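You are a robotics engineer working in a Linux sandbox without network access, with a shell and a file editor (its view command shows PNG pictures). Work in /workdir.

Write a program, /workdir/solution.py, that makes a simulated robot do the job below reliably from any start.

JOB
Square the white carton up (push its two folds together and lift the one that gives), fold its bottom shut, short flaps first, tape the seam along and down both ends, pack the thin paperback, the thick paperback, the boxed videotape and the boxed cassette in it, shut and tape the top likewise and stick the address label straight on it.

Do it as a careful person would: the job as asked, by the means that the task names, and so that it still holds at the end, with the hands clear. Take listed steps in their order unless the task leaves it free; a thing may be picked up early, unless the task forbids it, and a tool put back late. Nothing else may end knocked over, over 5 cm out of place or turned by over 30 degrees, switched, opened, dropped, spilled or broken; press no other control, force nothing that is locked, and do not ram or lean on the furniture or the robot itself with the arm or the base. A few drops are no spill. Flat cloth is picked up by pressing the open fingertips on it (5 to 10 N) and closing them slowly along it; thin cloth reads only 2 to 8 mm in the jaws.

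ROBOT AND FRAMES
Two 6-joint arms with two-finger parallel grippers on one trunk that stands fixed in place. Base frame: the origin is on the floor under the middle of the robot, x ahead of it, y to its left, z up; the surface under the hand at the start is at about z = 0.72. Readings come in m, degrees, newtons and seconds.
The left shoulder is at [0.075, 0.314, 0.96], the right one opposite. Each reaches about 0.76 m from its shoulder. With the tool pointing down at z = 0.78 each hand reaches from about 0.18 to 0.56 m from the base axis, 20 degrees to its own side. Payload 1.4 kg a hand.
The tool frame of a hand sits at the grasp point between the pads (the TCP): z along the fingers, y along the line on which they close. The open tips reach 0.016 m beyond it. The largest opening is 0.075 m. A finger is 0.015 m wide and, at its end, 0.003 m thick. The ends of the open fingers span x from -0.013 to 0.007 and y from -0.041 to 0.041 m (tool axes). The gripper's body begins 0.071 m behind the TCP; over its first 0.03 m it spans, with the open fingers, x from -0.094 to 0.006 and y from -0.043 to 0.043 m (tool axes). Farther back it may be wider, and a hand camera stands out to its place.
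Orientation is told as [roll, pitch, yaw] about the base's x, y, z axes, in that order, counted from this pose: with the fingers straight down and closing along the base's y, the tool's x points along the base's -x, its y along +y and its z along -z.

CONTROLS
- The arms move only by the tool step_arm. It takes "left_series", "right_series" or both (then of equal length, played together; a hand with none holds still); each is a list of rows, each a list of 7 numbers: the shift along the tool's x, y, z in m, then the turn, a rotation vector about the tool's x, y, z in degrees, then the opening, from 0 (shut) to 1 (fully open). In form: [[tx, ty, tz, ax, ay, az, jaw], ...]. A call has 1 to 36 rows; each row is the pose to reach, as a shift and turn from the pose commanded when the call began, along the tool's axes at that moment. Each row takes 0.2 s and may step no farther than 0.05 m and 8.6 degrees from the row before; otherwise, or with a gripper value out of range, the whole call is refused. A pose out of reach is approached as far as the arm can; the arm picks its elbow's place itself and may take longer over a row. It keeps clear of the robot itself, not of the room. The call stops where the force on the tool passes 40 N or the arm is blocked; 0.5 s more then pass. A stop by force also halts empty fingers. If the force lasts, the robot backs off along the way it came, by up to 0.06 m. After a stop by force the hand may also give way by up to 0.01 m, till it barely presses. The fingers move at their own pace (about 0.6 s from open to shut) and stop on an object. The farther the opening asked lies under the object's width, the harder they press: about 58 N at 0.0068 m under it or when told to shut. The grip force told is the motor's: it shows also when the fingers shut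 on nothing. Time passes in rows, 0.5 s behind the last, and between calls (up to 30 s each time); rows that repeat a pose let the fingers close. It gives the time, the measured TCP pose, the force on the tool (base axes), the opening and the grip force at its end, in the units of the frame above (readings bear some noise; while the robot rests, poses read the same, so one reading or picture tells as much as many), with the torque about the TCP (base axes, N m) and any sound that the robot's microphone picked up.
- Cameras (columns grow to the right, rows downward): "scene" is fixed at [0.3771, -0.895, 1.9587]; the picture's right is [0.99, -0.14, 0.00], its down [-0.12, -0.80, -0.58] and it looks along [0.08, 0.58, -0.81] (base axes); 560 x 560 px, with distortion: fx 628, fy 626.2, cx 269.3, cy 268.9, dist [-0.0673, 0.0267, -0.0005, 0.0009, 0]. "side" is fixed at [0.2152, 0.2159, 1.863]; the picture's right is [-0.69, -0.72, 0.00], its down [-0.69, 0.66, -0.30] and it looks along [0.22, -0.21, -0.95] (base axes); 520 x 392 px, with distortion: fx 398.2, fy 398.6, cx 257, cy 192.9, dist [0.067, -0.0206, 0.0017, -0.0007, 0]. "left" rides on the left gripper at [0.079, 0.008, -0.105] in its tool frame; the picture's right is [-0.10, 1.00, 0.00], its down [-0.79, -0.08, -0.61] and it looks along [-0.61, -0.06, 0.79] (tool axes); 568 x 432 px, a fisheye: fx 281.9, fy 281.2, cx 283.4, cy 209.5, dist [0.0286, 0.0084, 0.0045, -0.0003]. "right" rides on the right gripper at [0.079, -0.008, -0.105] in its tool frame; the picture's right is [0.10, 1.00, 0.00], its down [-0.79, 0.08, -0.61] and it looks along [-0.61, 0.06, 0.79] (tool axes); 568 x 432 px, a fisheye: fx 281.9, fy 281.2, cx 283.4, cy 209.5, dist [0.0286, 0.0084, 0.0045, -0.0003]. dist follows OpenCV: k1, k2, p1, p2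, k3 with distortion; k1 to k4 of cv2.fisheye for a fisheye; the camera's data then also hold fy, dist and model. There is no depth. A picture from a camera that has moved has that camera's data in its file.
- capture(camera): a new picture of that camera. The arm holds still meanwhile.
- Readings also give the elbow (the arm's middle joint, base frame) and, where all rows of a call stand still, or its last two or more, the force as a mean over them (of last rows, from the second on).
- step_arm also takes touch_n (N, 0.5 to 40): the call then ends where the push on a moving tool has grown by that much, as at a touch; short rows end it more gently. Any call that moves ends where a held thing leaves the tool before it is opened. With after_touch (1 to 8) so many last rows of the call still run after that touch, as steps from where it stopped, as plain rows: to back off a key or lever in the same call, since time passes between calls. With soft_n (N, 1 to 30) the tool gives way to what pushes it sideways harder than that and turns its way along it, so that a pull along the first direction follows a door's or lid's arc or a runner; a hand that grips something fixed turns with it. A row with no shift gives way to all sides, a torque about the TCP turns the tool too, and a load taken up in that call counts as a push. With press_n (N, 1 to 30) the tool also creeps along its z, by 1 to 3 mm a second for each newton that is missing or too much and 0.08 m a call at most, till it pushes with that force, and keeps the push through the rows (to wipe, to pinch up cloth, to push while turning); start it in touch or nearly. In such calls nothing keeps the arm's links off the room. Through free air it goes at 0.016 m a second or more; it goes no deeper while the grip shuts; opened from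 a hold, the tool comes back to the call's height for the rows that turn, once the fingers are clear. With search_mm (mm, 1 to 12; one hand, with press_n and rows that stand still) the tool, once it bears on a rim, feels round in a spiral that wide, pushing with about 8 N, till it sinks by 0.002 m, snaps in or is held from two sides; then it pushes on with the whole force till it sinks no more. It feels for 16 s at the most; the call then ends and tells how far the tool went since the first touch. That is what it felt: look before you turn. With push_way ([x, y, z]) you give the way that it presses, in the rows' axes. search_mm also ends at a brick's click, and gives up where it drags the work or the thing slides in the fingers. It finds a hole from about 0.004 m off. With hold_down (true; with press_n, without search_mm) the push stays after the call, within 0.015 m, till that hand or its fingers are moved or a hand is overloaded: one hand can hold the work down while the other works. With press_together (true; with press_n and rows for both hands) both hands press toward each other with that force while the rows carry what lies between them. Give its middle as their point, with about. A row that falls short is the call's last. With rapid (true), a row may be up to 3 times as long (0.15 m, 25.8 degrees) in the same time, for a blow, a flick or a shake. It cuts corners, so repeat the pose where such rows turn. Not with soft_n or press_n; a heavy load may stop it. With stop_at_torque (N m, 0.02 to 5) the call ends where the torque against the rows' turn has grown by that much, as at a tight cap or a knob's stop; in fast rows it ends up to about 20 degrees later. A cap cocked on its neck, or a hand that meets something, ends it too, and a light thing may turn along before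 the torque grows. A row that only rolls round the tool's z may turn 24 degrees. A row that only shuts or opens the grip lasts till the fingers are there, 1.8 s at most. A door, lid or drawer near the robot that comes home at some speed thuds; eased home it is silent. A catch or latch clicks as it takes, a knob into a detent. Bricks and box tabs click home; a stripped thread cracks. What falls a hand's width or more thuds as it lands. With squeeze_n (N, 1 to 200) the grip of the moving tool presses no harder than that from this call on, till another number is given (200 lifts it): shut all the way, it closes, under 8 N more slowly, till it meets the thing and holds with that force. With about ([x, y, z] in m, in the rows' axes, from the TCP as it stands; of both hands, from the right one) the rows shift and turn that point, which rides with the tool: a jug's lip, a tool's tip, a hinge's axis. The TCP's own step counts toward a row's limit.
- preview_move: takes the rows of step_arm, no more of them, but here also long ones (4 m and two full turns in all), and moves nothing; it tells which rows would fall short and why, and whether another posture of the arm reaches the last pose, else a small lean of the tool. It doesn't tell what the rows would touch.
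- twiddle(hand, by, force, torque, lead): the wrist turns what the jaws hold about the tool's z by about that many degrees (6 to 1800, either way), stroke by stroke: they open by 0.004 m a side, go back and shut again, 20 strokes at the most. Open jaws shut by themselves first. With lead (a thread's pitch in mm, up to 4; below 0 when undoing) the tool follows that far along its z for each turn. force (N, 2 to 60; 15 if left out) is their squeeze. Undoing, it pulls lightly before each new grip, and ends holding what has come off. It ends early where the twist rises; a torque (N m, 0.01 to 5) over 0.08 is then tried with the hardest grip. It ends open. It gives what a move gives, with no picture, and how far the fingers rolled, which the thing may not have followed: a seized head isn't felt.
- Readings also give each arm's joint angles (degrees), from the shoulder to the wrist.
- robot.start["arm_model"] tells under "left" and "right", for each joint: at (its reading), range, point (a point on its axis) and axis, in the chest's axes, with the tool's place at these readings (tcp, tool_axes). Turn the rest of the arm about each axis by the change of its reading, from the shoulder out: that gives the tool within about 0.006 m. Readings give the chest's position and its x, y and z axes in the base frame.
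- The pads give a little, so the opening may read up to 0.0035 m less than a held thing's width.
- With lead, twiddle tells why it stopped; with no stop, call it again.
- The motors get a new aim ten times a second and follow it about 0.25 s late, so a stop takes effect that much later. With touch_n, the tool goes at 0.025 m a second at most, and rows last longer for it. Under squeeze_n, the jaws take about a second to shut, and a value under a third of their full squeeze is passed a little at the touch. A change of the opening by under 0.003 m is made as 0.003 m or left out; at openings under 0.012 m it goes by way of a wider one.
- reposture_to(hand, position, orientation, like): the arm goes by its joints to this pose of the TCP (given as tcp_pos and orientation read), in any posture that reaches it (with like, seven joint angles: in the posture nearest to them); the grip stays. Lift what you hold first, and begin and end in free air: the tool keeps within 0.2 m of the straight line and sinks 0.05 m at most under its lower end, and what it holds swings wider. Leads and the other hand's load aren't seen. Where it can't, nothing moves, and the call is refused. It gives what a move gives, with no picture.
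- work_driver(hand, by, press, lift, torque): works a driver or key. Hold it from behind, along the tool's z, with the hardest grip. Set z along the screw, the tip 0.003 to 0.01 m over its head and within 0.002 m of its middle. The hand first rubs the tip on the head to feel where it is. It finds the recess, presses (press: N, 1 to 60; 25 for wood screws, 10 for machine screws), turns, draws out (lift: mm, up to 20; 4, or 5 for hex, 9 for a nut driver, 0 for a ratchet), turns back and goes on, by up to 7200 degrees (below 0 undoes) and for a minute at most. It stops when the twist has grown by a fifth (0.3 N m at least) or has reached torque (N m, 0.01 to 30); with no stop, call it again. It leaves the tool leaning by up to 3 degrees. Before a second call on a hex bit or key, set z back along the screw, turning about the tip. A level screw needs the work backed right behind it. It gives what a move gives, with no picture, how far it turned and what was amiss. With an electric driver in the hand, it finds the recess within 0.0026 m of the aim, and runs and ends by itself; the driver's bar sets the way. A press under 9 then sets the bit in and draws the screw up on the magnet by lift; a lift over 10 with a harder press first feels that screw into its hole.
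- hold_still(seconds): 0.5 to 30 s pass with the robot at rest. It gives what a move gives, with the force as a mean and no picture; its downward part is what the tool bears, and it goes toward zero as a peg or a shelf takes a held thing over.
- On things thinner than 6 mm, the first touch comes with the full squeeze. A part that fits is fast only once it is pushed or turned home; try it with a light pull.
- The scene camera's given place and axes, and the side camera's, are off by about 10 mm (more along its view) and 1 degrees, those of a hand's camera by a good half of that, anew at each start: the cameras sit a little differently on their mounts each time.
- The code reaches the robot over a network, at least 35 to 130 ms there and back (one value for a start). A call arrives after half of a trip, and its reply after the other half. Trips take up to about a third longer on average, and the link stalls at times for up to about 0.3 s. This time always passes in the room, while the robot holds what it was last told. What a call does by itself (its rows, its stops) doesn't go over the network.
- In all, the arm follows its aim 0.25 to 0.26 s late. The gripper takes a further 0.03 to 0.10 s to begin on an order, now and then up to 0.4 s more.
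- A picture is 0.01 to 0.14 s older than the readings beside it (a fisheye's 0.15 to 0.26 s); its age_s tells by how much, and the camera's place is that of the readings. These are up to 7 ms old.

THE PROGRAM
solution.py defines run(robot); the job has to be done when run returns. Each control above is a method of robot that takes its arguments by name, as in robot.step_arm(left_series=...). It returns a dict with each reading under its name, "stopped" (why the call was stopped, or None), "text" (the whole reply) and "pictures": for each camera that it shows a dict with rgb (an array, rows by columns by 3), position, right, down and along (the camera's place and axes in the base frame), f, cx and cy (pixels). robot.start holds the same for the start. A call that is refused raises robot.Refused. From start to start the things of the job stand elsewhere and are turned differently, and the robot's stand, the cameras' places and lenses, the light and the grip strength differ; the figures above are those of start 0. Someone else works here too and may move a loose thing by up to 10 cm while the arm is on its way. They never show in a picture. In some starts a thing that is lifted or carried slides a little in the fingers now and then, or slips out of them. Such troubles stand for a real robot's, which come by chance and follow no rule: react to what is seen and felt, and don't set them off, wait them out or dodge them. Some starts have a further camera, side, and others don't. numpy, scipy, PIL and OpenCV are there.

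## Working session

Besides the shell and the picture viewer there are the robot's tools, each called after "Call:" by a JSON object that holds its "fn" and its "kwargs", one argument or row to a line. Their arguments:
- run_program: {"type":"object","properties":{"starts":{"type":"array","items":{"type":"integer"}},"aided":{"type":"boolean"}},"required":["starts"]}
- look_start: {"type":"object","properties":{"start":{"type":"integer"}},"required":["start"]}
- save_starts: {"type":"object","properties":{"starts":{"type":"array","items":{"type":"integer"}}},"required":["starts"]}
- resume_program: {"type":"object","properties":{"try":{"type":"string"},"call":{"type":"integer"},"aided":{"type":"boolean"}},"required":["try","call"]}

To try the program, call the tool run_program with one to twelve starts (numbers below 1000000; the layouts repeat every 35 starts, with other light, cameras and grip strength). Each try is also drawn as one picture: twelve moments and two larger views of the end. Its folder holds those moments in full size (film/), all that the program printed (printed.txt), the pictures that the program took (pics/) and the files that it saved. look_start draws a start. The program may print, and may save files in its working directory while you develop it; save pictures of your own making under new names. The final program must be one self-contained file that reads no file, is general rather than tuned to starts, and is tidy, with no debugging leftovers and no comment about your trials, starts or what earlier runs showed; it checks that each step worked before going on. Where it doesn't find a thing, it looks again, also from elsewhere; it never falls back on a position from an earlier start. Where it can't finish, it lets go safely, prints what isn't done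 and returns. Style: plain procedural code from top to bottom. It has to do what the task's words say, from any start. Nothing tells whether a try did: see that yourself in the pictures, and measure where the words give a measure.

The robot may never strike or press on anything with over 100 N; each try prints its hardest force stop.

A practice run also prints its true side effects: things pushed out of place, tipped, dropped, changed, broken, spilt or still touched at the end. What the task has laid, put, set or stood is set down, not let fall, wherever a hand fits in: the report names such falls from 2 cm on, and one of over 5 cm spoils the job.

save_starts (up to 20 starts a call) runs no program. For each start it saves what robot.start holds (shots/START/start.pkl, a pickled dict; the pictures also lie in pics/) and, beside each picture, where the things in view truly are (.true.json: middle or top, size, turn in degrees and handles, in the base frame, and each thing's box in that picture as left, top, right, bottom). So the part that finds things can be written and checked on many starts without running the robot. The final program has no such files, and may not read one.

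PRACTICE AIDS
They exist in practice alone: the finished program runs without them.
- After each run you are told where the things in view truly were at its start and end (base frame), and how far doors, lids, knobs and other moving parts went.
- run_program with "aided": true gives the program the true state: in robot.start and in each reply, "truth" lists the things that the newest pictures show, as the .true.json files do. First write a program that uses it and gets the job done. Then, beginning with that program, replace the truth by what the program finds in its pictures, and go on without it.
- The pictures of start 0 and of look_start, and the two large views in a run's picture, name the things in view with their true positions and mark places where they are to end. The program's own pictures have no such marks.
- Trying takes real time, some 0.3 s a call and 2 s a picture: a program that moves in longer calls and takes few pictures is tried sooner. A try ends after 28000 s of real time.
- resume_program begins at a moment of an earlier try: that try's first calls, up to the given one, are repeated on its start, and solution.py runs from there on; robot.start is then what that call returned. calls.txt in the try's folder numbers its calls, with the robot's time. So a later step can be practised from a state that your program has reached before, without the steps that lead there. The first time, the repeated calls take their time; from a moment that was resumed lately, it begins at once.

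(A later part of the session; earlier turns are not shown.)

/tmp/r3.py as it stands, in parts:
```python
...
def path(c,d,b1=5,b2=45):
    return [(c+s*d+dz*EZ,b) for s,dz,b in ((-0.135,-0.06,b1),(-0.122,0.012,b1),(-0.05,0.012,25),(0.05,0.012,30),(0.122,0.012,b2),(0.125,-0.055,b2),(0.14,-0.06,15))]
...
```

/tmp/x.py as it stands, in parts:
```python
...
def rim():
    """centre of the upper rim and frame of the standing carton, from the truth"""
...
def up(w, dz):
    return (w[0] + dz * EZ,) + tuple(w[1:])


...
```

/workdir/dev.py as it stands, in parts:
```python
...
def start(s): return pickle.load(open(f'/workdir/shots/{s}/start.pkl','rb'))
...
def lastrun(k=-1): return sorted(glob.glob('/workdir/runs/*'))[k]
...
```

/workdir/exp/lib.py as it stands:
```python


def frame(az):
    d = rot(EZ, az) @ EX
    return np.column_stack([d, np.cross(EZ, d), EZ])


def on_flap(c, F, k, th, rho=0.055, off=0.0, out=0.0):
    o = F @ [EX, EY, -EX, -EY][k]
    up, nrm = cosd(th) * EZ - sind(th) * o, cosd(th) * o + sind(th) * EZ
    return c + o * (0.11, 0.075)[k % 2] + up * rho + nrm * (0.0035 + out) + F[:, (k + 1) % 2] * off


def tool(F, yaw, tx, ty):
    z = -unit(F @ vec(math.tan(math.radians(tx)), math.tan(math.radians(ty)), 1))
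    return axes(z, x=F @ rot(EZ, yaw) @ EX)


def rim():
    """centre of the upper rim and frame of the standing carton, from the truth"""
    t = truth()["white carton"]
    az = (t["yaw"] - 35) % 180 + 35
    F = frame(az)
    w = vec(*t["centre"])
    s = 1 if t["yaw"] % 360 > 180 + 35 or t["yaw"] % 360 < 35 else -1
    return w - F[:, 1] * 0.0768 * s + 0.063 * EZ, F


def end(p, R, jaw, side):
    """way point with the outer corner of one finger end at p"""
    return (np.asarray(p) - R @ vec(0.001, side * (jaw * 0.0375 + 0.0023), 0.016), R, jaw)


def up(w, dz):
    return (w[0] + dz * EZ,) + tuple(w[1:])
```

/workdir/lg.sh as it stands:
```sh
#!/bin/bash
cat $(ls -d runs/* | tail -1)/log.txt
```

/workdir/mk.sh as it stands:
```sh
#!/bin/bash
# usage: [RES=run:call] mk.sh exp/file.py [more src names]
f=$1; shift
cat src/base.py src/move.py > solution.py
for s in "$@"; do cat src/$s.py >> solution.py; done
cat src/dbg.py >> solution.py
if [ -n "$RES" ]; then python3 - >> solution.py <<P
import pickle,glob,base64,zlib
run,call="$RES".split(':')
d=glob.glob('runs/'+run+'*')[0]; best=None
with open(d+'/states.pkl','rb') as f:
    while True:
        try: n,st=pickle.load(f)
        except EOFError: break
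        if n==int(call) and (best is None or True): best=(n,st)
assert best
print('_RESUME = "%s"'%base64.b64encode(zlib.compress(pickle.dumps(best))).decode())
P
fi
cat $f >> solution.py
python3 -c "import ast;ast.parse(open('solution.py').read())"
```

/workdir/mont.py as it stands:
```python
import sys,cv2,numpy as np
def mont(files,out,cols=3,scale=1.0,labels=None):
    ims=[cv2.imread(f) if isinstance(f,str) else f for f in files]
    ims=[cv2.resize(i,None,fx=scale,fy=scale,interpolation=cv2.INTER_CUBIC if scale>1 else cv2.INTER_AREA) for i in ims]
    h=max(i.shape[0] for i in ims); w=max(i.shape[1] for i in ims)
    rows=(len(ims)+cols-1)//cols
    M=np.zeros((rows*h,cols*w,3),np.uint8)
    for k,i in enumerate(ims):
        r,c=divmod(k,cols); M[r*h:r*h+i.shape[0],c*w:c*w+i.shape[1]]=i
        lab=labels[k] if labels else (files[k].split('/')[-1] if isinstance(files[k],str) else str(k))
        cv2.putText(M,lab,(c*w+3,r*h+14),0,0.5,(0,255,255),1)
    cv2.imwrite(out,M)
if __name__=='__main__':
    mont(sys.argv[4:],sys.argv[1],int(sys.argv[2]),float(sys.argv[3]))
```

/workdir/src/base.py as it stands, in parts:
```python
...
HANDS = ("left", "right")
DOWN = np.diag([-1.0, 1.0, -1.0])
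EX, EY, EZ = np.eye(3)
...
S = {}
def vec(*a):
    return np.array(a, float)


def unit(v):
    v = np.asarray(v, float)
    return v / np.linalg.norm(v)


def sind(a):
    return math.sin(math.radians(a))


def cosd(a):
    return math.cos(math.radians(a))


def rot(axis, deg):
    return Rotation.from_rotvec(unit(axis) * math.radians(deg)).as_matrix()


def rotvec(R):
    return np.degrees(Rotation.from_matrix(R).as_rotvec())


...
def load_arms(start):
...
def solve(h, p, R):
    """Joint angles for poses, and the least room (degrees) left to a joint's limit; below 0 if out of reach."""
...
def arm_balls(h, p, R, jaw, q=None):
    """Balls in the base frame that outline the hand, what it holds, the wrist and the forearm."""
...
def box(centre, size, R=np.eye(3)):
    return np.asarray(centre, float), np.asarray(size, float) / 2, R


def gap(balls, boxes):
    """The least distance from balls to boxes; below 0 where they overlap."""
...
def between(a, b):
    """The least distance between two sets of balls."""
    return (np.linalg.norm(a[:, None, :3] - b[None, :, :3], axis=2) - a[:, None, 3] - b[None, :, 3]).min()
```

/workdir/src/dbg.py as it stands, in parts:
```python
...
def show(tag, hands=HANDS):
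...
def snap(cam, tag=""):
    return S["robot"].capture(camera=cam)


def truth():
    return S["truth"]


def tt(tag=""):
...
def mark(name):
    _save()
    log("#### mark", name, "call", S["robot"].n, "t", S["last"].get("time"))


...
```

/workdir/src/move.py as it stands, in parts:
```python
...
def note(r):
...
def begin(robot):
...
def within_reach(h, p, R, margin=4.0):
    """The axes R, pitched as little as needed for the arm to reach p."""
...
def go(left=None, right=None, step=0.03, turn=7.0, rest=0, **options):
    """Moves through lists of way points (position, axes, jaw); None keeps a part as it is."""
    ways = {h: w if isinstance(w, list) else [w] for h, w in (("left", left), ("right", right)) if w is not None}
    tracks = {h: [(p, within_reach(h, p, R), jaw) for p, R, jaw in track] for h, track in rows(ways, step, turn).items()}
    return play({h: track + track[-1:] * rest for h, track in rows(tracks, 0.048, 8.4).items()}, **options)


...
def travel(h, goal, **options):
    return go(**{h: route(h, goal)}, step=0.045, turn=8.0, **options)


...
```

Call:
{"fn": "resume_program", "kwargs": {
  "try": "030_start9",
  "call": 44,
  "aided": true
}}

```text
start 9: the program ran to its end; ended at 100 s after 21 calls; force stops 0; side effects: none; picture: runs/040_start9/film.png
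truly, at the start (base frame, m): white carton middle [0.495, 0.045, 0.722], turned -90.0 degrees; thin paperback middle [0.639, 0.417, 0.782], turned -132.0 degrees; white carton inside top [0.437, 0.045, 0.798], turned -90.0 degrees; thick paperback middle [0.601, 0.375, 0.783], turned -132.0 degrees; boxed videotape middle [0.561, 0.331, 0.78], turned -132.0 degrees; boxed cassette middle [0.525, 0.292, 0.763], turned -132.0 degrees; address label middle [0.445, -0.448, 0.803], turned -90.0 degrees; white carton back bottom flap middle [0.393, -0.105, 0.731], turned to 0.0 degrees (shut 90.0, open 0.0); white carton front bottom flap middle [0.393, 0.045, 0.722], turned to 0.0 degrees (shut 90.0, open 0.0); white carton left bottom flap middle [0.397, 0.08, 0.728], turned to 0.0 degrees (shut 90.0, open 0.0); white carton back wall middle [0.494, -0.105, 0.731], turned to 178.0 degrees (shut 90.0, open 0.0); white carton left wall middle [0.495, 0.08, 0.728], turned to 2.0 degrees (shut 90.0, open 0.0); white carton back top flap middle [0.596, -0.105, 0.731], turned to 0.0 degrees (shut 90.0, open 0.0); white carton front top flap middle [0.596, 0.045, 0.722], turned to 0.0 degrees (shut 90.0, open 0.0); white carton left top flap middle [0.592, 0.08, 0.728], turned to 0.0 degrees (shut 90.0, open 0.0); blue tape gun middle [0.508, -0.306, 0.757], turned 2.0 degrees
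truly, at the end (base frame, m): white carton middle [0.467, -0.042, 0.859], turned -49.0 degrees; thin paperback middle [0.639, 0.417, 0.782], turned -132.0 degrees; white carton inside top [0.525, 0.008, 0.916], turned -49.0 degrees; thick paperback middle [0.601, 0.375, 0.783], turned -132.0 degrees; boxed videotape middle [0.561, 0.331, 0.78], turned -132.0 degrees; boxed cassette middle [0.525, 0.292, 0.763], turned -132.0 degrees; address label middle [0.445, -0.448, 0.803], turned -90.0 degrees; white carton left bottom flap middle [0.458, 0.086, 0.956], turned to 0.2 degrees (shut 90.0, open 0.0); white carton front bottom flap middle [0.468, -0.042, 0.96], turned to 0.4 degrees (shut 90.0, open 0.0); white carton left wall middle [0.458, 0.086, 0.859], turned to 83.0 degrees (shut 90.0, open 0.0); blue tape gun middle [0.508, -0.306, 0.757], turned 2.0 degrees; label feeder middle [0.471, -0.448, 0.765], turned -90.0 degrees; taping board middle [0.51, -0.38, 0.724], turned -90.0 degrees; white carton right bottom flap middle [0.605, -0.084, 0.956], turned to -1.3 degrees (shut 90.0, open 0.0); white carton front top flap middle [0.468, -0.042, 0.758], turned to 1.2 degrees (shut 90.0, open 0.0); white carton left top flap middle [0.458, 0.086, 0.762], turned to 0.0 degrees (shut 90.0, open 0.0)
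truly, parts that move: white carton back bottom flap turns from 90 (shut) to 0 (open) degrees: 0 at the start, -3.6 to 0 on the way, -3.6 at the end; white carton front bottom flap turns from 90 (shut) to 0 (open) degrees: 0 at the start, 0 to 0.4 on the way, 0.4 at the end; white carton left bottom flap turns from 90 (shut) to 0 (open) degrees: 0 at the start, -1.9 to 1.4 on the way, 0.2 at the end; white carton back wall turns from 90 (shut) to 0 (open) degrees: 178 at the start, 93.3 to 178 on the way, 97 at the end; white carton left wall turns from 90 (shut) to 0 (open) degrees: 2 at the start, 2 to 86.7 on the way, 83 at the end; white carton back top flap turns from 90 (shut) to 0 (open) degrees: 0 at the start, 0 to 0 on the way, -0 at the end; white carton front top flap turns from 90 (shut) to 0 (open) degrees: 0 at the start, 0 to 2 on the way, 1.2 at the end; white carton left top flap turns from 90 (shut) to 0 (open) degrees: 0 at the start, 0 to 0 on the way, 0 at the end
```

```bash
cd /workdir && ./lg.sh | cut -c1-170
```

```text
   T travel t=66.4: C[0.386, -0.049, 0.859] yaw -54.0 tilt 90; bb=-3.6 bf=0.2 bl=-0 br=0 tf=2 tl=0 wb=93.4 wl=86.6 wr=86.6
   T ready t=67.4: C[0.388, -0.088, 0.859] yaw -43.0 tilt 90; bb=-3.6 bf=0.2 bl=-0 br=-1.4 tl=0 tr=0 wb=93.3 wl=86.7 wr=86.7
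   T roof t=69.4: C[0.388, -0.088, 0.859] yaw -43.0 tilt 90; bb=-3.6 bf=0.2 bl=-0 br=-1.4 tf=1.5 tl=0 wb=93.3 wl=86.7 wr=86.7
[flap2] t=72.0 
   l p=[0.3484 0.0868 0.9138] err=[-3.  1. -3.] rerr=[ 0.  1. -1.] F=[-1.6  2.   0.5] w=0.0 q=[ 28.  -9. 146. -11.  67. -15.]
   r p=[ 0.4428 -0.0501  0.9314] err=[ 1. -3. -5.] rerr=[-2.  1. -1.] F=[3.1 2.9 0.8] w=0.0449 q=[33. 31. 77. 50. 90. -2.]
   T flap2 t=72.0: C[0.388, -0.088, 0.859] yaw -43.0 tilt 90; bb=-3.6 bf=0.2 bl=-0 br=-1.4 tf=1.5 tl=0 wb=93.3 wl=86.7 wr=86.7
[short] t=75.9 
   l p=[0.3958 0.0637 0.9222] err=[-3.  0. -4.] rerr=[ 0.  1. -0.] F=[-0.4  1.1  2. ] w=0.0 q=[ 28.   2. 133.  -9.  67. -15.]
   r p=[ 0.4415 -0.0477  0.9316] err=[-0. -1. -5.] rerr=[-1.  1. -0.] F=[2.  0.9 0.3] w=0.0449 q=[33. 31. 77. 50. 89. -2.]
   T short t=75.9: C[0.403, -0.097, 0.859] yaw -47.0 tilt 90; bb=-3.6 bf=0.2 bl=1.4 br=-1.4 tf=1.4 tl=0 wb=94.5 wl=85.5 wr=85.5
[plug] t=78.3 
   l p=[0.3978 0.0632 0.9239] err=[-1. -0. -3.] rerr=[-0.  1. -0.] F=[-0.4 -0.2  2.2] w=0.0 q=[ 28.   2. 133. -10.  67. -15.]
   r p=[ 0.4191 -0.0241  0.9099] err=[-2. -0. -2.] rerr=[-1.  1.  0.] F=[-1.  -2.   2.4] w=0.0749 q=[38. 30. 83. 45. 90.  2.]
   T plug t=78.3: C[0.398, -0.095, 0.859] yaw -48.0 tilt 90; bb=-3.6 bf=0.2 bl=-1.9 br=-1.4 tf=1.3 tl=0 wb=95.4 wl=84.6 wr=84.6
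   T around t=81.2: C[0.398, -0.094, 0.859] yaw -49.0 tilt 90; bb=-3.6 bf=0.2 bl=-1.8 br=-1.4 tf=1.3 tl=0 wb=95.4 wl=84.6 wr=84.6
[long1] t=83.3 
   l p=[0.4121 0.083  0.9306] err=[-4.  1. -2.] rerr=[ 0.  1. -1.] F=[0.3 1.1 1.3] w=0.0 q=[ 23.   2. 130.  -5.  63. -18.]
   r p=[ 0.4206 -0.0225  0.9094] err=[-0.  1. -3.] rerr=[-0.  1. -0.] F=[ 0.  -0.9  1.1] w=0.0749 q=[38. 30. 83. 44. 90.  2.]
   T long1 t=83.3: C[0.398, -0.094, 0.859] yaw -49.0 tilt 90; bb=-3.6 bf=0.2 bl=-1.8 br=-1.4 tf=1.3 tl=0 wb=95.4 wl=84.6 wr=84.6
   T around2 t=86.2: C[0.397, -0.094, 0.859] yaw -49.0 tilt 90; bb=-3.6 bf=0.2 bl=-1.5 br=-1.4 tb=-0 tl=0 wb=95.4 wl=84.6 wr=84.6
[long2] t=88.6 
   l p=[0.4147 0.0826 0.932 ] err=[-2.  1. -1.] rerr=[-0.  0. -0.] F=[0.  0.8 2.5] w=0.0 q=[ 23.   2. 130.  -6.  64. -18.]
   r p=[ 0.4406 -0.048   0.9303] err=[-2. -0. -4.] rerr=[-1.  2.  0.] F=[-0.6 -0.6  2.7] w=0.0 q=[ 29.  15. 107.  15.  78.   2.]
   T long2 t=88.6: C[0.458, -0.043, 0.859] yaw -47.0 tilt 90; bb=-3.6 bf=0.4 bl=-1.4 br=-1.4 tf=1.2 tl=0 wb=97.1 wl=82.9 wr=82.9
[free] t=99.8 
   l p=[0.2813 0.2995 0.9969] err=[ 1. -1. -3.] rerr=[-1.  0. -0.] F=[-1.5 -0.1 -2.7] w=0.0 q=[ -0.  -1. 102.  79.  89.  -1.]
   r p=[ 0.3036 -0.274   0.9782] err=[ 4.  6. -2.] rerr=[ 0. -0.  0.] F=[-4.3 -0.1 -2.5] w=0.0749 q=[  5.   4. 101.  75.  90.   5.]
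   T free t=99.8: C[0.467, -0.042, 0.859] yaw -49.0 tilt 90; bf=0.4 bl=0.2 br=-1.3 tf=1.2 tl=0 wl=83
#### mark creased call 65 t 99.8
```

View /workdir/runs/040_start9/film.png

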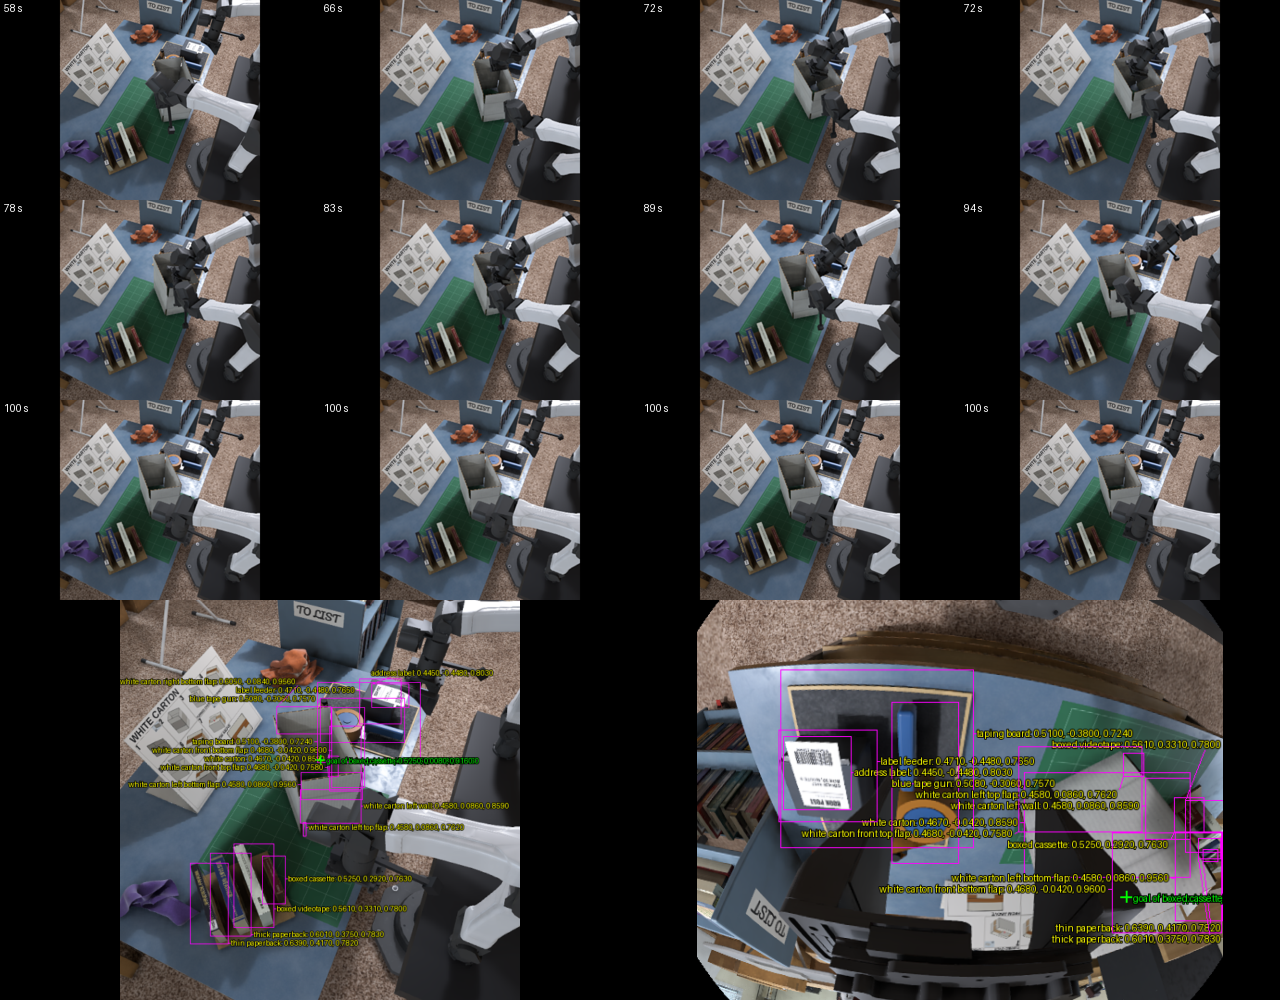

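```bash
cd /workdir && cat dev.py && cat > /tmp/g1.py <<'E'
import sys; sys.path.insert(0,'/workdir')
exec(open('src/base.py').read()); exec(open('src/move.py').read()); exec(open('exp/lib.py').read())
import pickle
np.set_printoptions(precision=4,suppress=True,linewidth=200)
st=pickle.load(open('shots/9/start.pkl','rb')); load_arms(st)
c=vec(0.448,-0.004,0.922); F=frame(126); d,m=F[:,0],F[:,1]
RL, RR = tool(F, 0, 58, 0), tool(F, 90, 0, 24)
s = 1 if RR[:, 1] @ d < 0 else -1
L = lambda th, rho=0.05, out=0.0, off=0.0: end(on_flap(c, F, 0, th, rho, off, out), RL, 0, 0)
def roof(th, depth, jaw=0.6):
    R = rot(m, 40) @ RR
    return end(on_flap(c, F, 2, th, 0.075, 0.025) + unit(R[:, 2] - m * (R[:, 2] @ m)) * depth + 0.0023 * s * R[:, 1], R, jaw, s)
walls={'+d':box(c+d*0.112-0.063*EZ,(0.0035,0.15,0.276),F),'-d':box(c-d*0.112-0.063*EZ,(0.0035,0.15,0.276),F),'+m':box(c+m*0.077-0.063*EZ,(0.22,0.0035,0.284),F),'-m':box(c-m*0.077-0.063*EZ,(0.22,0.0035,0.284),F)}
for h,w in (('left',L(0,-0.015,0.04,0.025)),('left',L(0,-0.015,0.003,0.025)),('right',roof(-12,-0.03)),('right',roof(-12,0.016))):
    R=within_reach(h,w[0],w[1]); b=arm_balls(h,w[0],R,w[2])
    print(h,F.T@(w[0]-c),np.round(rotvec(R@w[1].T)),F.T@R[:,2],{k:round(gap(b,[v]),3) for k,v in walls.items()})
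with open('runs/040_start9/states.pkl','rb') as f:
    seen=set()
    while True:
        try: n,t=pickle.load(f)
        except EOFError: break
        if n in (46,47,48) and n not in seen:
            seen.add(n)
            for h in HANDS: print(n,h,F.T@(t[h]['p']-c),F.T@t[h]['R'][:,2],t[h]['width'],t[h]['force'])
E
python3 /tmp/g1.py; cat runs/040_start9/calls.txt | sed -n 44,52p | cut -c1-150
```

```text
import pickle,glob,sys
exec(open('/workdir/src/base.py').read()); exec(open('/workdir/src/move.py').read())
np.set_printoptions(precision=4, suppress=True, linewidth=200)
def start(s): return pickle.load(open(f'/workdir/shots/{s}/start.pkl','rb'))
def calls(d):
    out=[]
    with open(d+'/calls.pkl','rb') as f:
        while True:
            try: out.append(pickle.load(f))
            except EOFError: return out
def lastrun(k=-1): return sorted(glob.glob('/workdir/runs/*'))[k]
load_arms(start(9))
exec(open('/workdir/src/cam.py').read())
from mont import mont
def caps(run=None,cam=''):
    run=glob.glob('/workdir/runs/'+run+'*')[0] if run else lastrun()
    out=[]
    for f in sorted(glob.glob(run+f'/cap_*{cam}.pkl')):
        d=pickle.load(open(f,'rb')); (n,p),=d['r']['pictures'].items()
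        c=camera(p); c.update(name=n,state=d['state'],truth={t['name']:t for t in d['r'].get('truth') or []},file=f); out.append(c)
    return out
def bgr(i): return np.ascontiguousarray(i[...,::-1])
import json
def true_things(s):
    out={}
    for f in sorted(glob.glob(f'/workdir/shots/{s}/pics/*.true.json')):
        for t in json.load(open(f))['things']: out[t['name']]=t
    return out
left [ 0.1665  0.025  -0.0057] [0. 0. 0.] [-0.848   0.     -0.5299] {'+d': np.float64(0.037), '-d': np.float64(0.261), '+m': np.float64(0.063), '-m': np.float64(0.094)}
left [ 0.1295  0.025  -0.0057] [0. 0. 0.] [-0.848   0.     -0.5299] {'+d': np.float64(-0.0), '-d': np.float64(0.224), '+m': np.float64(0.038), '-m': np.float64(0.071)}
right [-0.0828  0.0306  0.0927] [0. 0. 0.] [-0.5872 -0.4067 -0.6998] {'+d': np.float64(0.112), '-d': np.float64(0.019), '+m': np.float64(0.026), '-m': np.float64(0.077)}
right [-0.1124  0.0306  0.0574] [0. 0. 0.] [-0.5872 -0.4067 -0.6998] {'+d': np.float64(0.122), '-d': np.float64(0.004), '+m': np.float64(0.01), '-m': np.float64(0.056)}
46 left [ 0.17    0.0281 -0.0084] [-0.8367  0.0174 -0.5474] 0.0 [-0.6  0.5  2. ]
46 right [-0.1096  0.2622  0.0769] [ 0.009   0.0151 -0.9998] 0.0109 [ 0.9 -0.4 -0.2]
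47 left [ 0.1679  0.0269 -0.0063] [-0.8442  0.014  -0.5358] 0.0 [0.3 0.8 2.4]
47 right [-0.0808  0.0307  0.0846] [-0.5768 -0.3748 -0.7258] 0.0449 [5.9 5.7 2.5]
48 left [ 0.133   0.0282 -0.0087] [-0.8423  0.02   -0.5386] 0.0 [-3.   2.3 -0.1]
48 right [-0.1114  0.0359  0.0505] [-0.5949 -0.367  -0.7151] 0.0449 [3.  4.6 1.3]
44 58.3 s capture
45 58.4 s capture
46 62.8 s step_arm
47 66.4 s step_arm
48 67.4 s step_arm
49 69.4 s step_arm
50 72.0 s step_arm
51 75.9 s step_arm
52 78.3 s step_arm
```

```bash
cd /workdir && cat >> exp/lib.py <<'E'


def flap_box(c, F, k, th):
    o = F @ [EX, EY, -EX, -EY][k]
    along, nrm = cosd(th) * EZ - sind(th) * o, cosd(th) * o + sind(th) * EZ
    centre = c + o * (0.1118, 0.0768)[k % 2] + along * 0.0375 - (0.0035, 0)[k % 2] * EZ
    return box(centre, (0.075, (0.144, 0.22)[k % 2], 0.0035), np.column_stack([along, np.cross(nrm, along), nrm]))


def wall_box(c, F, k):
    o = F @ [EX, EY, -EX, -EY][k]
    return box(c + o * (0.1118, 0.0768)[k % 2] - 0.1 * EZ, (0.2, (0.157, 0.227)[k % 2], 0.0035), np.column_stack([EZ, np.cross(o, EZ), o]))
E
cat > /tmp/chk.py <<'E'
import sys,os; os.chdir('/workdir'); sys.path.insert(0,'/workdir')
exec(open('dev.py').read()); exec(open('exp/lib.py').read())
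def chk(tag,c,F,ang,L=None,R=None):
    out=f'{tag:10s}'; B={}
    for h,w in (('left',L),('right',R)):
        if w is None: continue
        Rr=within_reach(h,w[0],w[1]); q,room=solve(h,w[0],Rr); B[h]=b=arm_balls(h,w[0],Rr,w[2])
        out+=f' | {h[0]} adj{np.linalg.norm(rotvec(Rr@w[1].T)):3.0f} room{room:3.0f} fl'+''.join(f'{1000*gap(b,[flap_box(c,F,k,ang[k])]):4.0f}' for k in range(4))+f' w{1000*gap(b,[wall_box(c,F,k) for k in range(4)]):4.0f}'
    if len(B)==2: out+=f' | hands {1000*between(B["left"],B["right"]):4.0f}'
    print(out)
E
cat > /tmp/g2.py <<'E'
exec(open('/tmp/chk.py').read())
c=vec(0.44,-0.004,0.922); F=frame(126); d,m=F[:,0],F[:,1]
ip=np.interp
def Ls(th,out=0.0): return end(on_flap(c,F,0,th,ip(th,[0,60,95],[0.055,0.055,0.048]),0.0,out+ip(th,[0,25],[0.008,0]))-0.0035*EZ,tool(F,0,ip(th,[0,40,95],[25,30,58]),0),0,0)
def Rs(th,out=0.0): return end(on_flap(c,F,2,th,0.055,0.0,out+ip(th,[0,25],[0.008,0.002]))-0.0035*EZ,tool(F,90,ip(th,[0,40,95],[10,10,0]),ip(th,[0,95],[32,24])),0,0)
for th in (0,15,30,45,60,75,95): chk(f'short{th}',c,F,[th,0,th,0],Ls(th),Rs(th))
for ty in (20,25,30):
  for mm,z in ((0.01,-0.015),(0.02,-0.015),(0.03,-0.015)):
    P=end(c+m*mm+z*EZ,tool(F,90,0,ty),1,0)
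    chk(f'p{ty} {mm}',c,F,[95,0,95,65],Ls(95),P)
E
python3 /tmp/g2.py
```

```text
short0     | l adj  0 room 34 fl  -2  66 202  66 w  51 | r adj  0 room 40 fl 180  45  -1  64 w  48 | hands  103
short15    | l adj  0 room 36 fl  -2  64 175  64 w  49 | r adj  0 room 38 fl 147  46  -1  63 w  49 | hands   69
short30    | l adj  0 room 40 fl  -1  59 146  59 w  47 | r adj  0 room 37 fl 118  45  -1  61 w  49 | hands   39
short45    | l adj  0 room 47 fl  -1  51 123  51 w  47 | r adj  0 room 37 fl 100  43  -1  58 w  49 | hands   31
short60    | l adj  0 room 60 fl  -0  40 106  40 w  47 | r adj  0 room 36 fl  92  40  -1  55 w  50 | hands   48
short75    | l adj  0 room 57 fl  -2  33  96  33 w  37 | r adj  0 room 37 fl  88  35   0  50 w  51 | hands   61
short95    | l adj  0 room 42 fl  -0  32  96  32 w  17 | r adj  0 room 37 fl  88  29   1  41 w  50 | hands   89
p20 0.01   | l adj  0 room 42 fl  -0  32  96   3 w  17 | r adj  0 room 34 fl   0  25   0   3 w  50 | hands   13
p20 0.02   | l adj  0 room 42 fl  -0  32  96   3 w  17 | r adj  0 room 36 fl   0  15   0   4 w  41 | hands   13
p20 0.03   | l adj  0 room 42 fl  -0  32  96   3 w  17 | r adj  0 room 37 fl   0   5   0  13 w  31 | hands   13
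p25 0.01   | l adj  0 room 42 fl  -0  32  96   3 w  17 | r adj  0 room 43 fl  -1  17  -1   3 w  47 | hands   13
p25 0.02   | l adj  0 room 42 fl  -0  32  96   3 w  17 | r adj  0 room 45 fl  -1   7  -1   9 w  38 | hands   12
p25 0.03   | l adj  0 room 42 fl  -0  32  96   3 w  17 | r adj  0 room 46 fl  -1  -3  -1  18 w  29 | hands   16
p30 0.01   | l adj  0 room 42 fl  -0  32  96   3 w  17 | r adj  0 room 52 fl  -1   9  -1   4 w  44 | hands   12
p30 0.02   | l adj  0 room 42 fl  -0  32  96   3 w  17 | r adj  0 room 53 fl  -1  -1  -1  14 w  35 | hands   15
p30 0.03   | l adj  0 room 42 fl  -0  32  96   3 w  17 | r adj  0 room 54 fl  -1 -11  -1  23 w  26 | hands   18
```

```bash
cd /workdir && cat > exp/e9.py <<'E'


def run(robot):
    robot = begin(robot)
    snap("side")
    c, F = rim(); d, m = F[:, 0], F[:, 1]
    ip = np.interp
    def Ls(th, out=0.0, rho=None):
        return end(on_flap(c, F, 0, th, rho or ip(th, [0, 60, 100], [0.055, 0.055, 0.044]), 0.0, out + ip(th, [0, 25], [0.008, 0])), tool(F, 0, ip(th, [0, 40, 95], [25, 30, 58]), 0), 0, 0)
    def Rs(th, out=0.0):
        return end(on_flap(c, F, 2, th, 0.055, ip(th, [0, 90], [0, 0.01]), out + ip(th, [0, 25], [0.008, 0.002])), tool(F, 90, ip(th, [0, 40, 95], [10, 10, 0]), ip(th, [0, 95], [30, 22])), 0, 0)
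    S["room"]["carton"] = [box(c - 0.063 * EZ, (0.227, 0.157, 0.276), F)]
    travel("left", Ls(0, 0.03)); travel("right", Rs(0, 0.03)); tt("travel")
    for ths in ((0, 10, 20, 30), (40, 50, 60), (70, 80, 90, 97)):
        go(left=[Ls(th) for th in ths], right=[Rs(th) for th in ths], step=0.01, turn=5)
        tt(f"short{ths[-1]}")
        if abs(truth()["white carton left wall"]["now"] - 90) > 10: return show("fail")
    show("short"); snap("side"); mark("short")
    RR = tool(F, 90, 0, 22)
    plug = lambda z, jaw=1, x=0.0: end(c + m * 0.018 + d * x + z * EZ, RR, jaw, 0)
    go(right=[plug(0.006, 0.0, -0.053), plug(0.006, 0.33, -0.04), plug(0.006, 0.66, -0.025), plug(0.006, 1, -0.01), plug(0.003, 1, -0.004), plug(-0.016)],
       left=[Ls(102)], step=0.008)
    show("plug"); snap("side"); tt("plug")
    RL = tool(F, 0, 58, 0)
    L3 = lambda th, rho=0.055, out=0.0: end(on_flap(c, F, 3, th, rho, 0.08, out), RL, 0, 0)
    go(left=[end(c + d * 0.085 + 0.02 * EZ, RL, 0, 0), end(c + d * 0.15 + 0.055 * EZ, RL, 0, 0), end(c + d * 0.15 - m * 0.105 + 0.055 * EZ, RL, 0, 0), L3(0, out=0.025)])
    tt("around")
    go(left=[L3(th) for th in (15, 30, 45, 62)], step=0.012)
    show("long1"); snap("side"); tt("long1")
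    R2 = tool(F, 90, 0, 45)
    R1 = lambda th, rho=0.055, out=0.0: end(on_flap(c, F, 1, th, rho, -0.03, out), R2, 0, 0)
    go(right=[plug(0.0), (plug(0.03, 0.5)[0] + 0.012 * m, RR, 0.5), (plug(0.1, 0)[0] + 0.04 * m, RR, 0), up(R1(0, out=0.03), 0.045), R1(0, out=0.03)], left=[L3(62), L3(75), L3(92)])
    tt("around2")
    go(right=[R1(th) for th in (15, 30, 45, 60, 75, 90, 93)], step=0.012)
    show("long2"); snap("side"); tt("long2")
    note(robot.hold_still(seconds=3))
    go(left=[L3(60), L3(30), L3(30, out=0.03)], right=[R1(60), R1(30), R1(30, out=0.03)])
    travel("left", (vec(0.28, 0.3, 1.0), DOWN, 0)); travel("right", (vec(0.3, -0.28, 0.98), DOWN, 1))
    snap("side"); snap("scene"); tt("free"); mark("creased")
E
cat exp/lib.py exp/e9.py > /tmp/x.py; RES=030:44 ./mk.sh /tmp/x.py
```

```text
(no output)
```

Call:
{"fn": "resume_program", "kwargs": {
  "try": "030_start9",
  "call": 44,
  "aided": true
}}

```text
start 9: the program ran to its end; ended at 66 s after 5 calls; force stops 0; side effects: post carton left bottom is still touched; post carton right bottom is still touched; picture: runs/041_start9/film.png
truly, at the start (base frame, m): white carton middle [0.495, 0.045, 0.722], turned -90.0 degrees; thin paperback middle [0.639, 0.417, 0.782], turned -132.0 degrees; white carton inside top [0.437, 0.045, 0.798], turned -90.0 degrees; thick paperback middle [0.601, 0.375, 0.783], turned -132.0 degrees; boxed videotape middle [0.561, 0.331, 0.78], turned -132.0 degrees; boxed cassette middle [0.525, 0.292, 0.763], turned -132.0 degrees; address label middle [0.445, -0.448, 0.803], turned -90.0 degrees; white carton back bottom flap middle [0.393, -0.105, 0.731], turned to 0.0 degrees (shut 90.0, open 0.0); white carton front bottom flap middle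 [0.393, 0.045, 0.722], turned to 0.0 degrees (shut 90.0, open 0.0); white carton left bottom flap middle [0.397, 0.08, 0.728], turned to 0.0 degrees (shut 90.0, open 0.0); white carton back wall middle [0.494, -0.105, 0.731], turned to 178.0 degrees (shut 90.0, open 0.0); white carton left wall middle [0.495, 0.08, 0.728], turned to 2.0 degrees (shut 90.0, open 0.0); white carton back top flap middle [0.596, -0.105, 0.731], turned to 0.0 degrees (shut 90.0, open 0.0); white carton front top flap middle [0.596, 0.045, 0.722], turned to 0.0 degrees (shut 90.0, open 0.0); white carton left top flap middle [0.592, 0.08, 0.728], turned to 0.0 degrees (shut 90.0, open 0.0); blue tape gun middle [0.508, -0.306, 0.757], turned 2.0 degrees
truly, at the end (base frame, m): white carton middle [0.37, -0.058, 0.859], turned -46.0 degrees; thin paperback middle [0.639, 0.417, 0.782], turned -132.0 degrees; white carton inside top [0.426, -0.005, 0.916], turned -46.0 degrees; thick paperback middle [0.601, 0.375, 0.783], turned -132.0 degrees; boxed videotape middle [0.561, 0.331, 0.78], turned -132.0 degrees; boxed cassette middle [0.525, 0.292, 0.763], turned -132.0 degrees; address label middle [0.445, -0.448, 0.803], turned -90.0 degrees; white carton right bottom flap middle [0.506, -0.084, 0.948], turned to 39.5 degrees (shut 90.0, open 0.0); white carton left bottom flap middle [0.366, 0.05, 0.956], turned to 12.2 degrees (shut 90.0, open 0.0); white carton back bottom flap middle [0.515, 0.014, 0.959], turned to -12.6 degrees (shut 90.0, open 0.0); white carton left wall middle [0.363, 0.057, 0.859], turned to 71.5 degrees (shut 90.0, open 0.0); white carton front bottom flap middle [0.369, -0.058, 0.96], turned to -1.5 degrees (shut 90.0, open 0.0); white carton right wall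 middle [0.516, -0.106, 0.859], turned to 71.5 degrees (shut 90.0, open 0.0); white carton back wall middle [0.509, 0.009, 0.859], turned to 108.5 degrees (shut 90.0, open 0.0); white carton left top flap middle [0.363, 0.057, 0.762], turned to 0.0 degrees (shut 90.0, open 0.0); white carton right top flap middle [0.516, -0.106, 0.761], turned to 0.0 degrees (shut 90.0, open 0.0)
truly, parts that move: white carton back bottom flap turns from 90 (shut) to 0 (open) degrees: 0 at the start, -12.6 to 0 on the way, -12.6 at the end; white carton front bottom flap turns from 90 (shut) to 0 (open) degrees: 0 at the start, -1.5 to 0.2 on the way, -1.5 at the end; white carton left bottom flap turns from 90 (shut) to 0 (open) degrees: 0 at the start, 0 to 16.4 on the way, 12.2 at the end; white carton back wall turns from 90 (shut) to 0 (open) degrees: 178 at the start, 93.4 to 178 on the way, 108.5 at the end; white carton left wall turns from 90 (shut) to 0 (open) degrees: 2 at the start, 2 to 86.6 on the way, 71.5 at the end; white carton back top flap turns from 90 (shut) to 0 (open) degrees: 0 at the start, 0 to 0 on the way, 0 at the end; white carton front top flap turns from 90 (shut) to 0 (open) degrees: 0 at the start, 0 to 2 on the way, 2 at the end; white carton left top flap turns from 90 (shut) to 0 (open) degrees: 0 at the start, 0 to 0 on the way, 0 at the end
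```

```bash
cd /workdir && ./lg.sh | cut -c1-150
```

```text
   T travel t=61.9: C[0.386, -0.049, 0.859] yaw -54.0 tilt 90; bb=-3.6 bf=0.2 bl=-0 br=0 tl=0 tr=0 wb=93.4 wl=86.6 wr=86.6
   T short30 t=64.3: C[0.381, -0.043, 0.861] yaw -54.0 tilt 90; bb=-3.6 bf=0.2 bl=16.4 br=16.7 tl=0 tr=0 wb=95.4 wl=84.6 wr=84.6
   T short60 t=65.9: C[0.371, -0.057, 0.859] yaw -47.0 tilt 90; bb=-12 bf=-1.4 bl=12.2 br=39.3 tl=0 tr=0 wb=107.9 wl=72.1 wr=72.1
[fail] t=65.9 
   l p=[0.3906 0.0777 0.9506] err=[-14.  22. -15.] rerr=[6. 4. 1.] F=[1.8 2.2 2.3] w=0.0 q=[ 31.   9. 105.  35.  78. -18.]
   r p=[ 0.4934 -0.0774  0.9749] err=[ 18. -15.   6.] rerr=[-4. -4. -1.] F=[-2.9 -8.3  2.9] w=0.0 q=[31. 34. 63. 56. 99. -8.]
```

```bash
cd /workdir && cat > st.py <<'E'
import pickle,glob,sys,os
exec(open('/workdir/dev.py').read()); exec(open('/workdir/exp/lib.py').read())
def states(run=None):
    d=glob.glob('/workdir/runs/'+run+'*')[0] if run else lastrun(); out={}
    with open(d+'/states.pkl','rb') as f:
        while True:
            try: n,t=pickle.load(f); out[n]=t
            except EOFError: return out
if __name__=='__main__':
    T=states(sys.argv[1]); c=vec(0.448,-0.004,0.922); F=frame(126)
    for n in map(int,sys.argv[2:]):
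        for h in HANDS:
            t=T[n][h]; print(n,h[0],'tip',np.round(1000*F.T@(t['p']+0.016*t['R'][:,2]-c)),'err',np.round(1000*F.T@(t['p']-t['aim'][0])),'rerr',np.round(F.T@rotvec(t['R']@t['aim'][1].T)),'F',np.round(F.T@t['force'],1))
E
python3 st.py 041 47 48; ls runs/041_start9/film | head -20; python3 - <<'E'
import cv2,glob
from mont import mont
f=sorted(glob.glob('/workdir/runs/041_start9/film/*'))
ims=[cv2.imread(x) for x in f]; print([i.shape for i in ims][:3])
mont([i[80:300,200:480] for i in ims[-8:-2]],'/workdir/v/a.png',3,1.5,[x.split('/')[-1] for x in f[-8:-2]])
E
```

```text
47 l tip [148.  -2.  54.] err [-2. -2. -2.] rerr [ 1.  1. -1.] F [-4.1 -2.4  1.6]
47 r tip [-148.   -0.   49.] err [ 3.  1. -6.] rerr [ 1. -1. -1.] F [ 0.6  4.  -0.5]
48 l tip [104.   3.  46.] err [19.  3. -3.] rerr [ 1. -4.  0.] F [ 4.5 -0.2  3.6]
48 r tip [-98.  -1.  50.] err [-11.  -3.  -1.] rerr [ 0.  2. -1.] F [-3.9  0.5  1.6]
00_58s.png
01_58s.png
02_58s.png
03_64s.png
04_64s.png
05_64s.png
06_64s.png
07_64s.png
08_64s.png
09_66s.png
10_66s.png
11_66s.png
[(400, 640, 3), (400, 640, 3), (400, 640, 3)]
```

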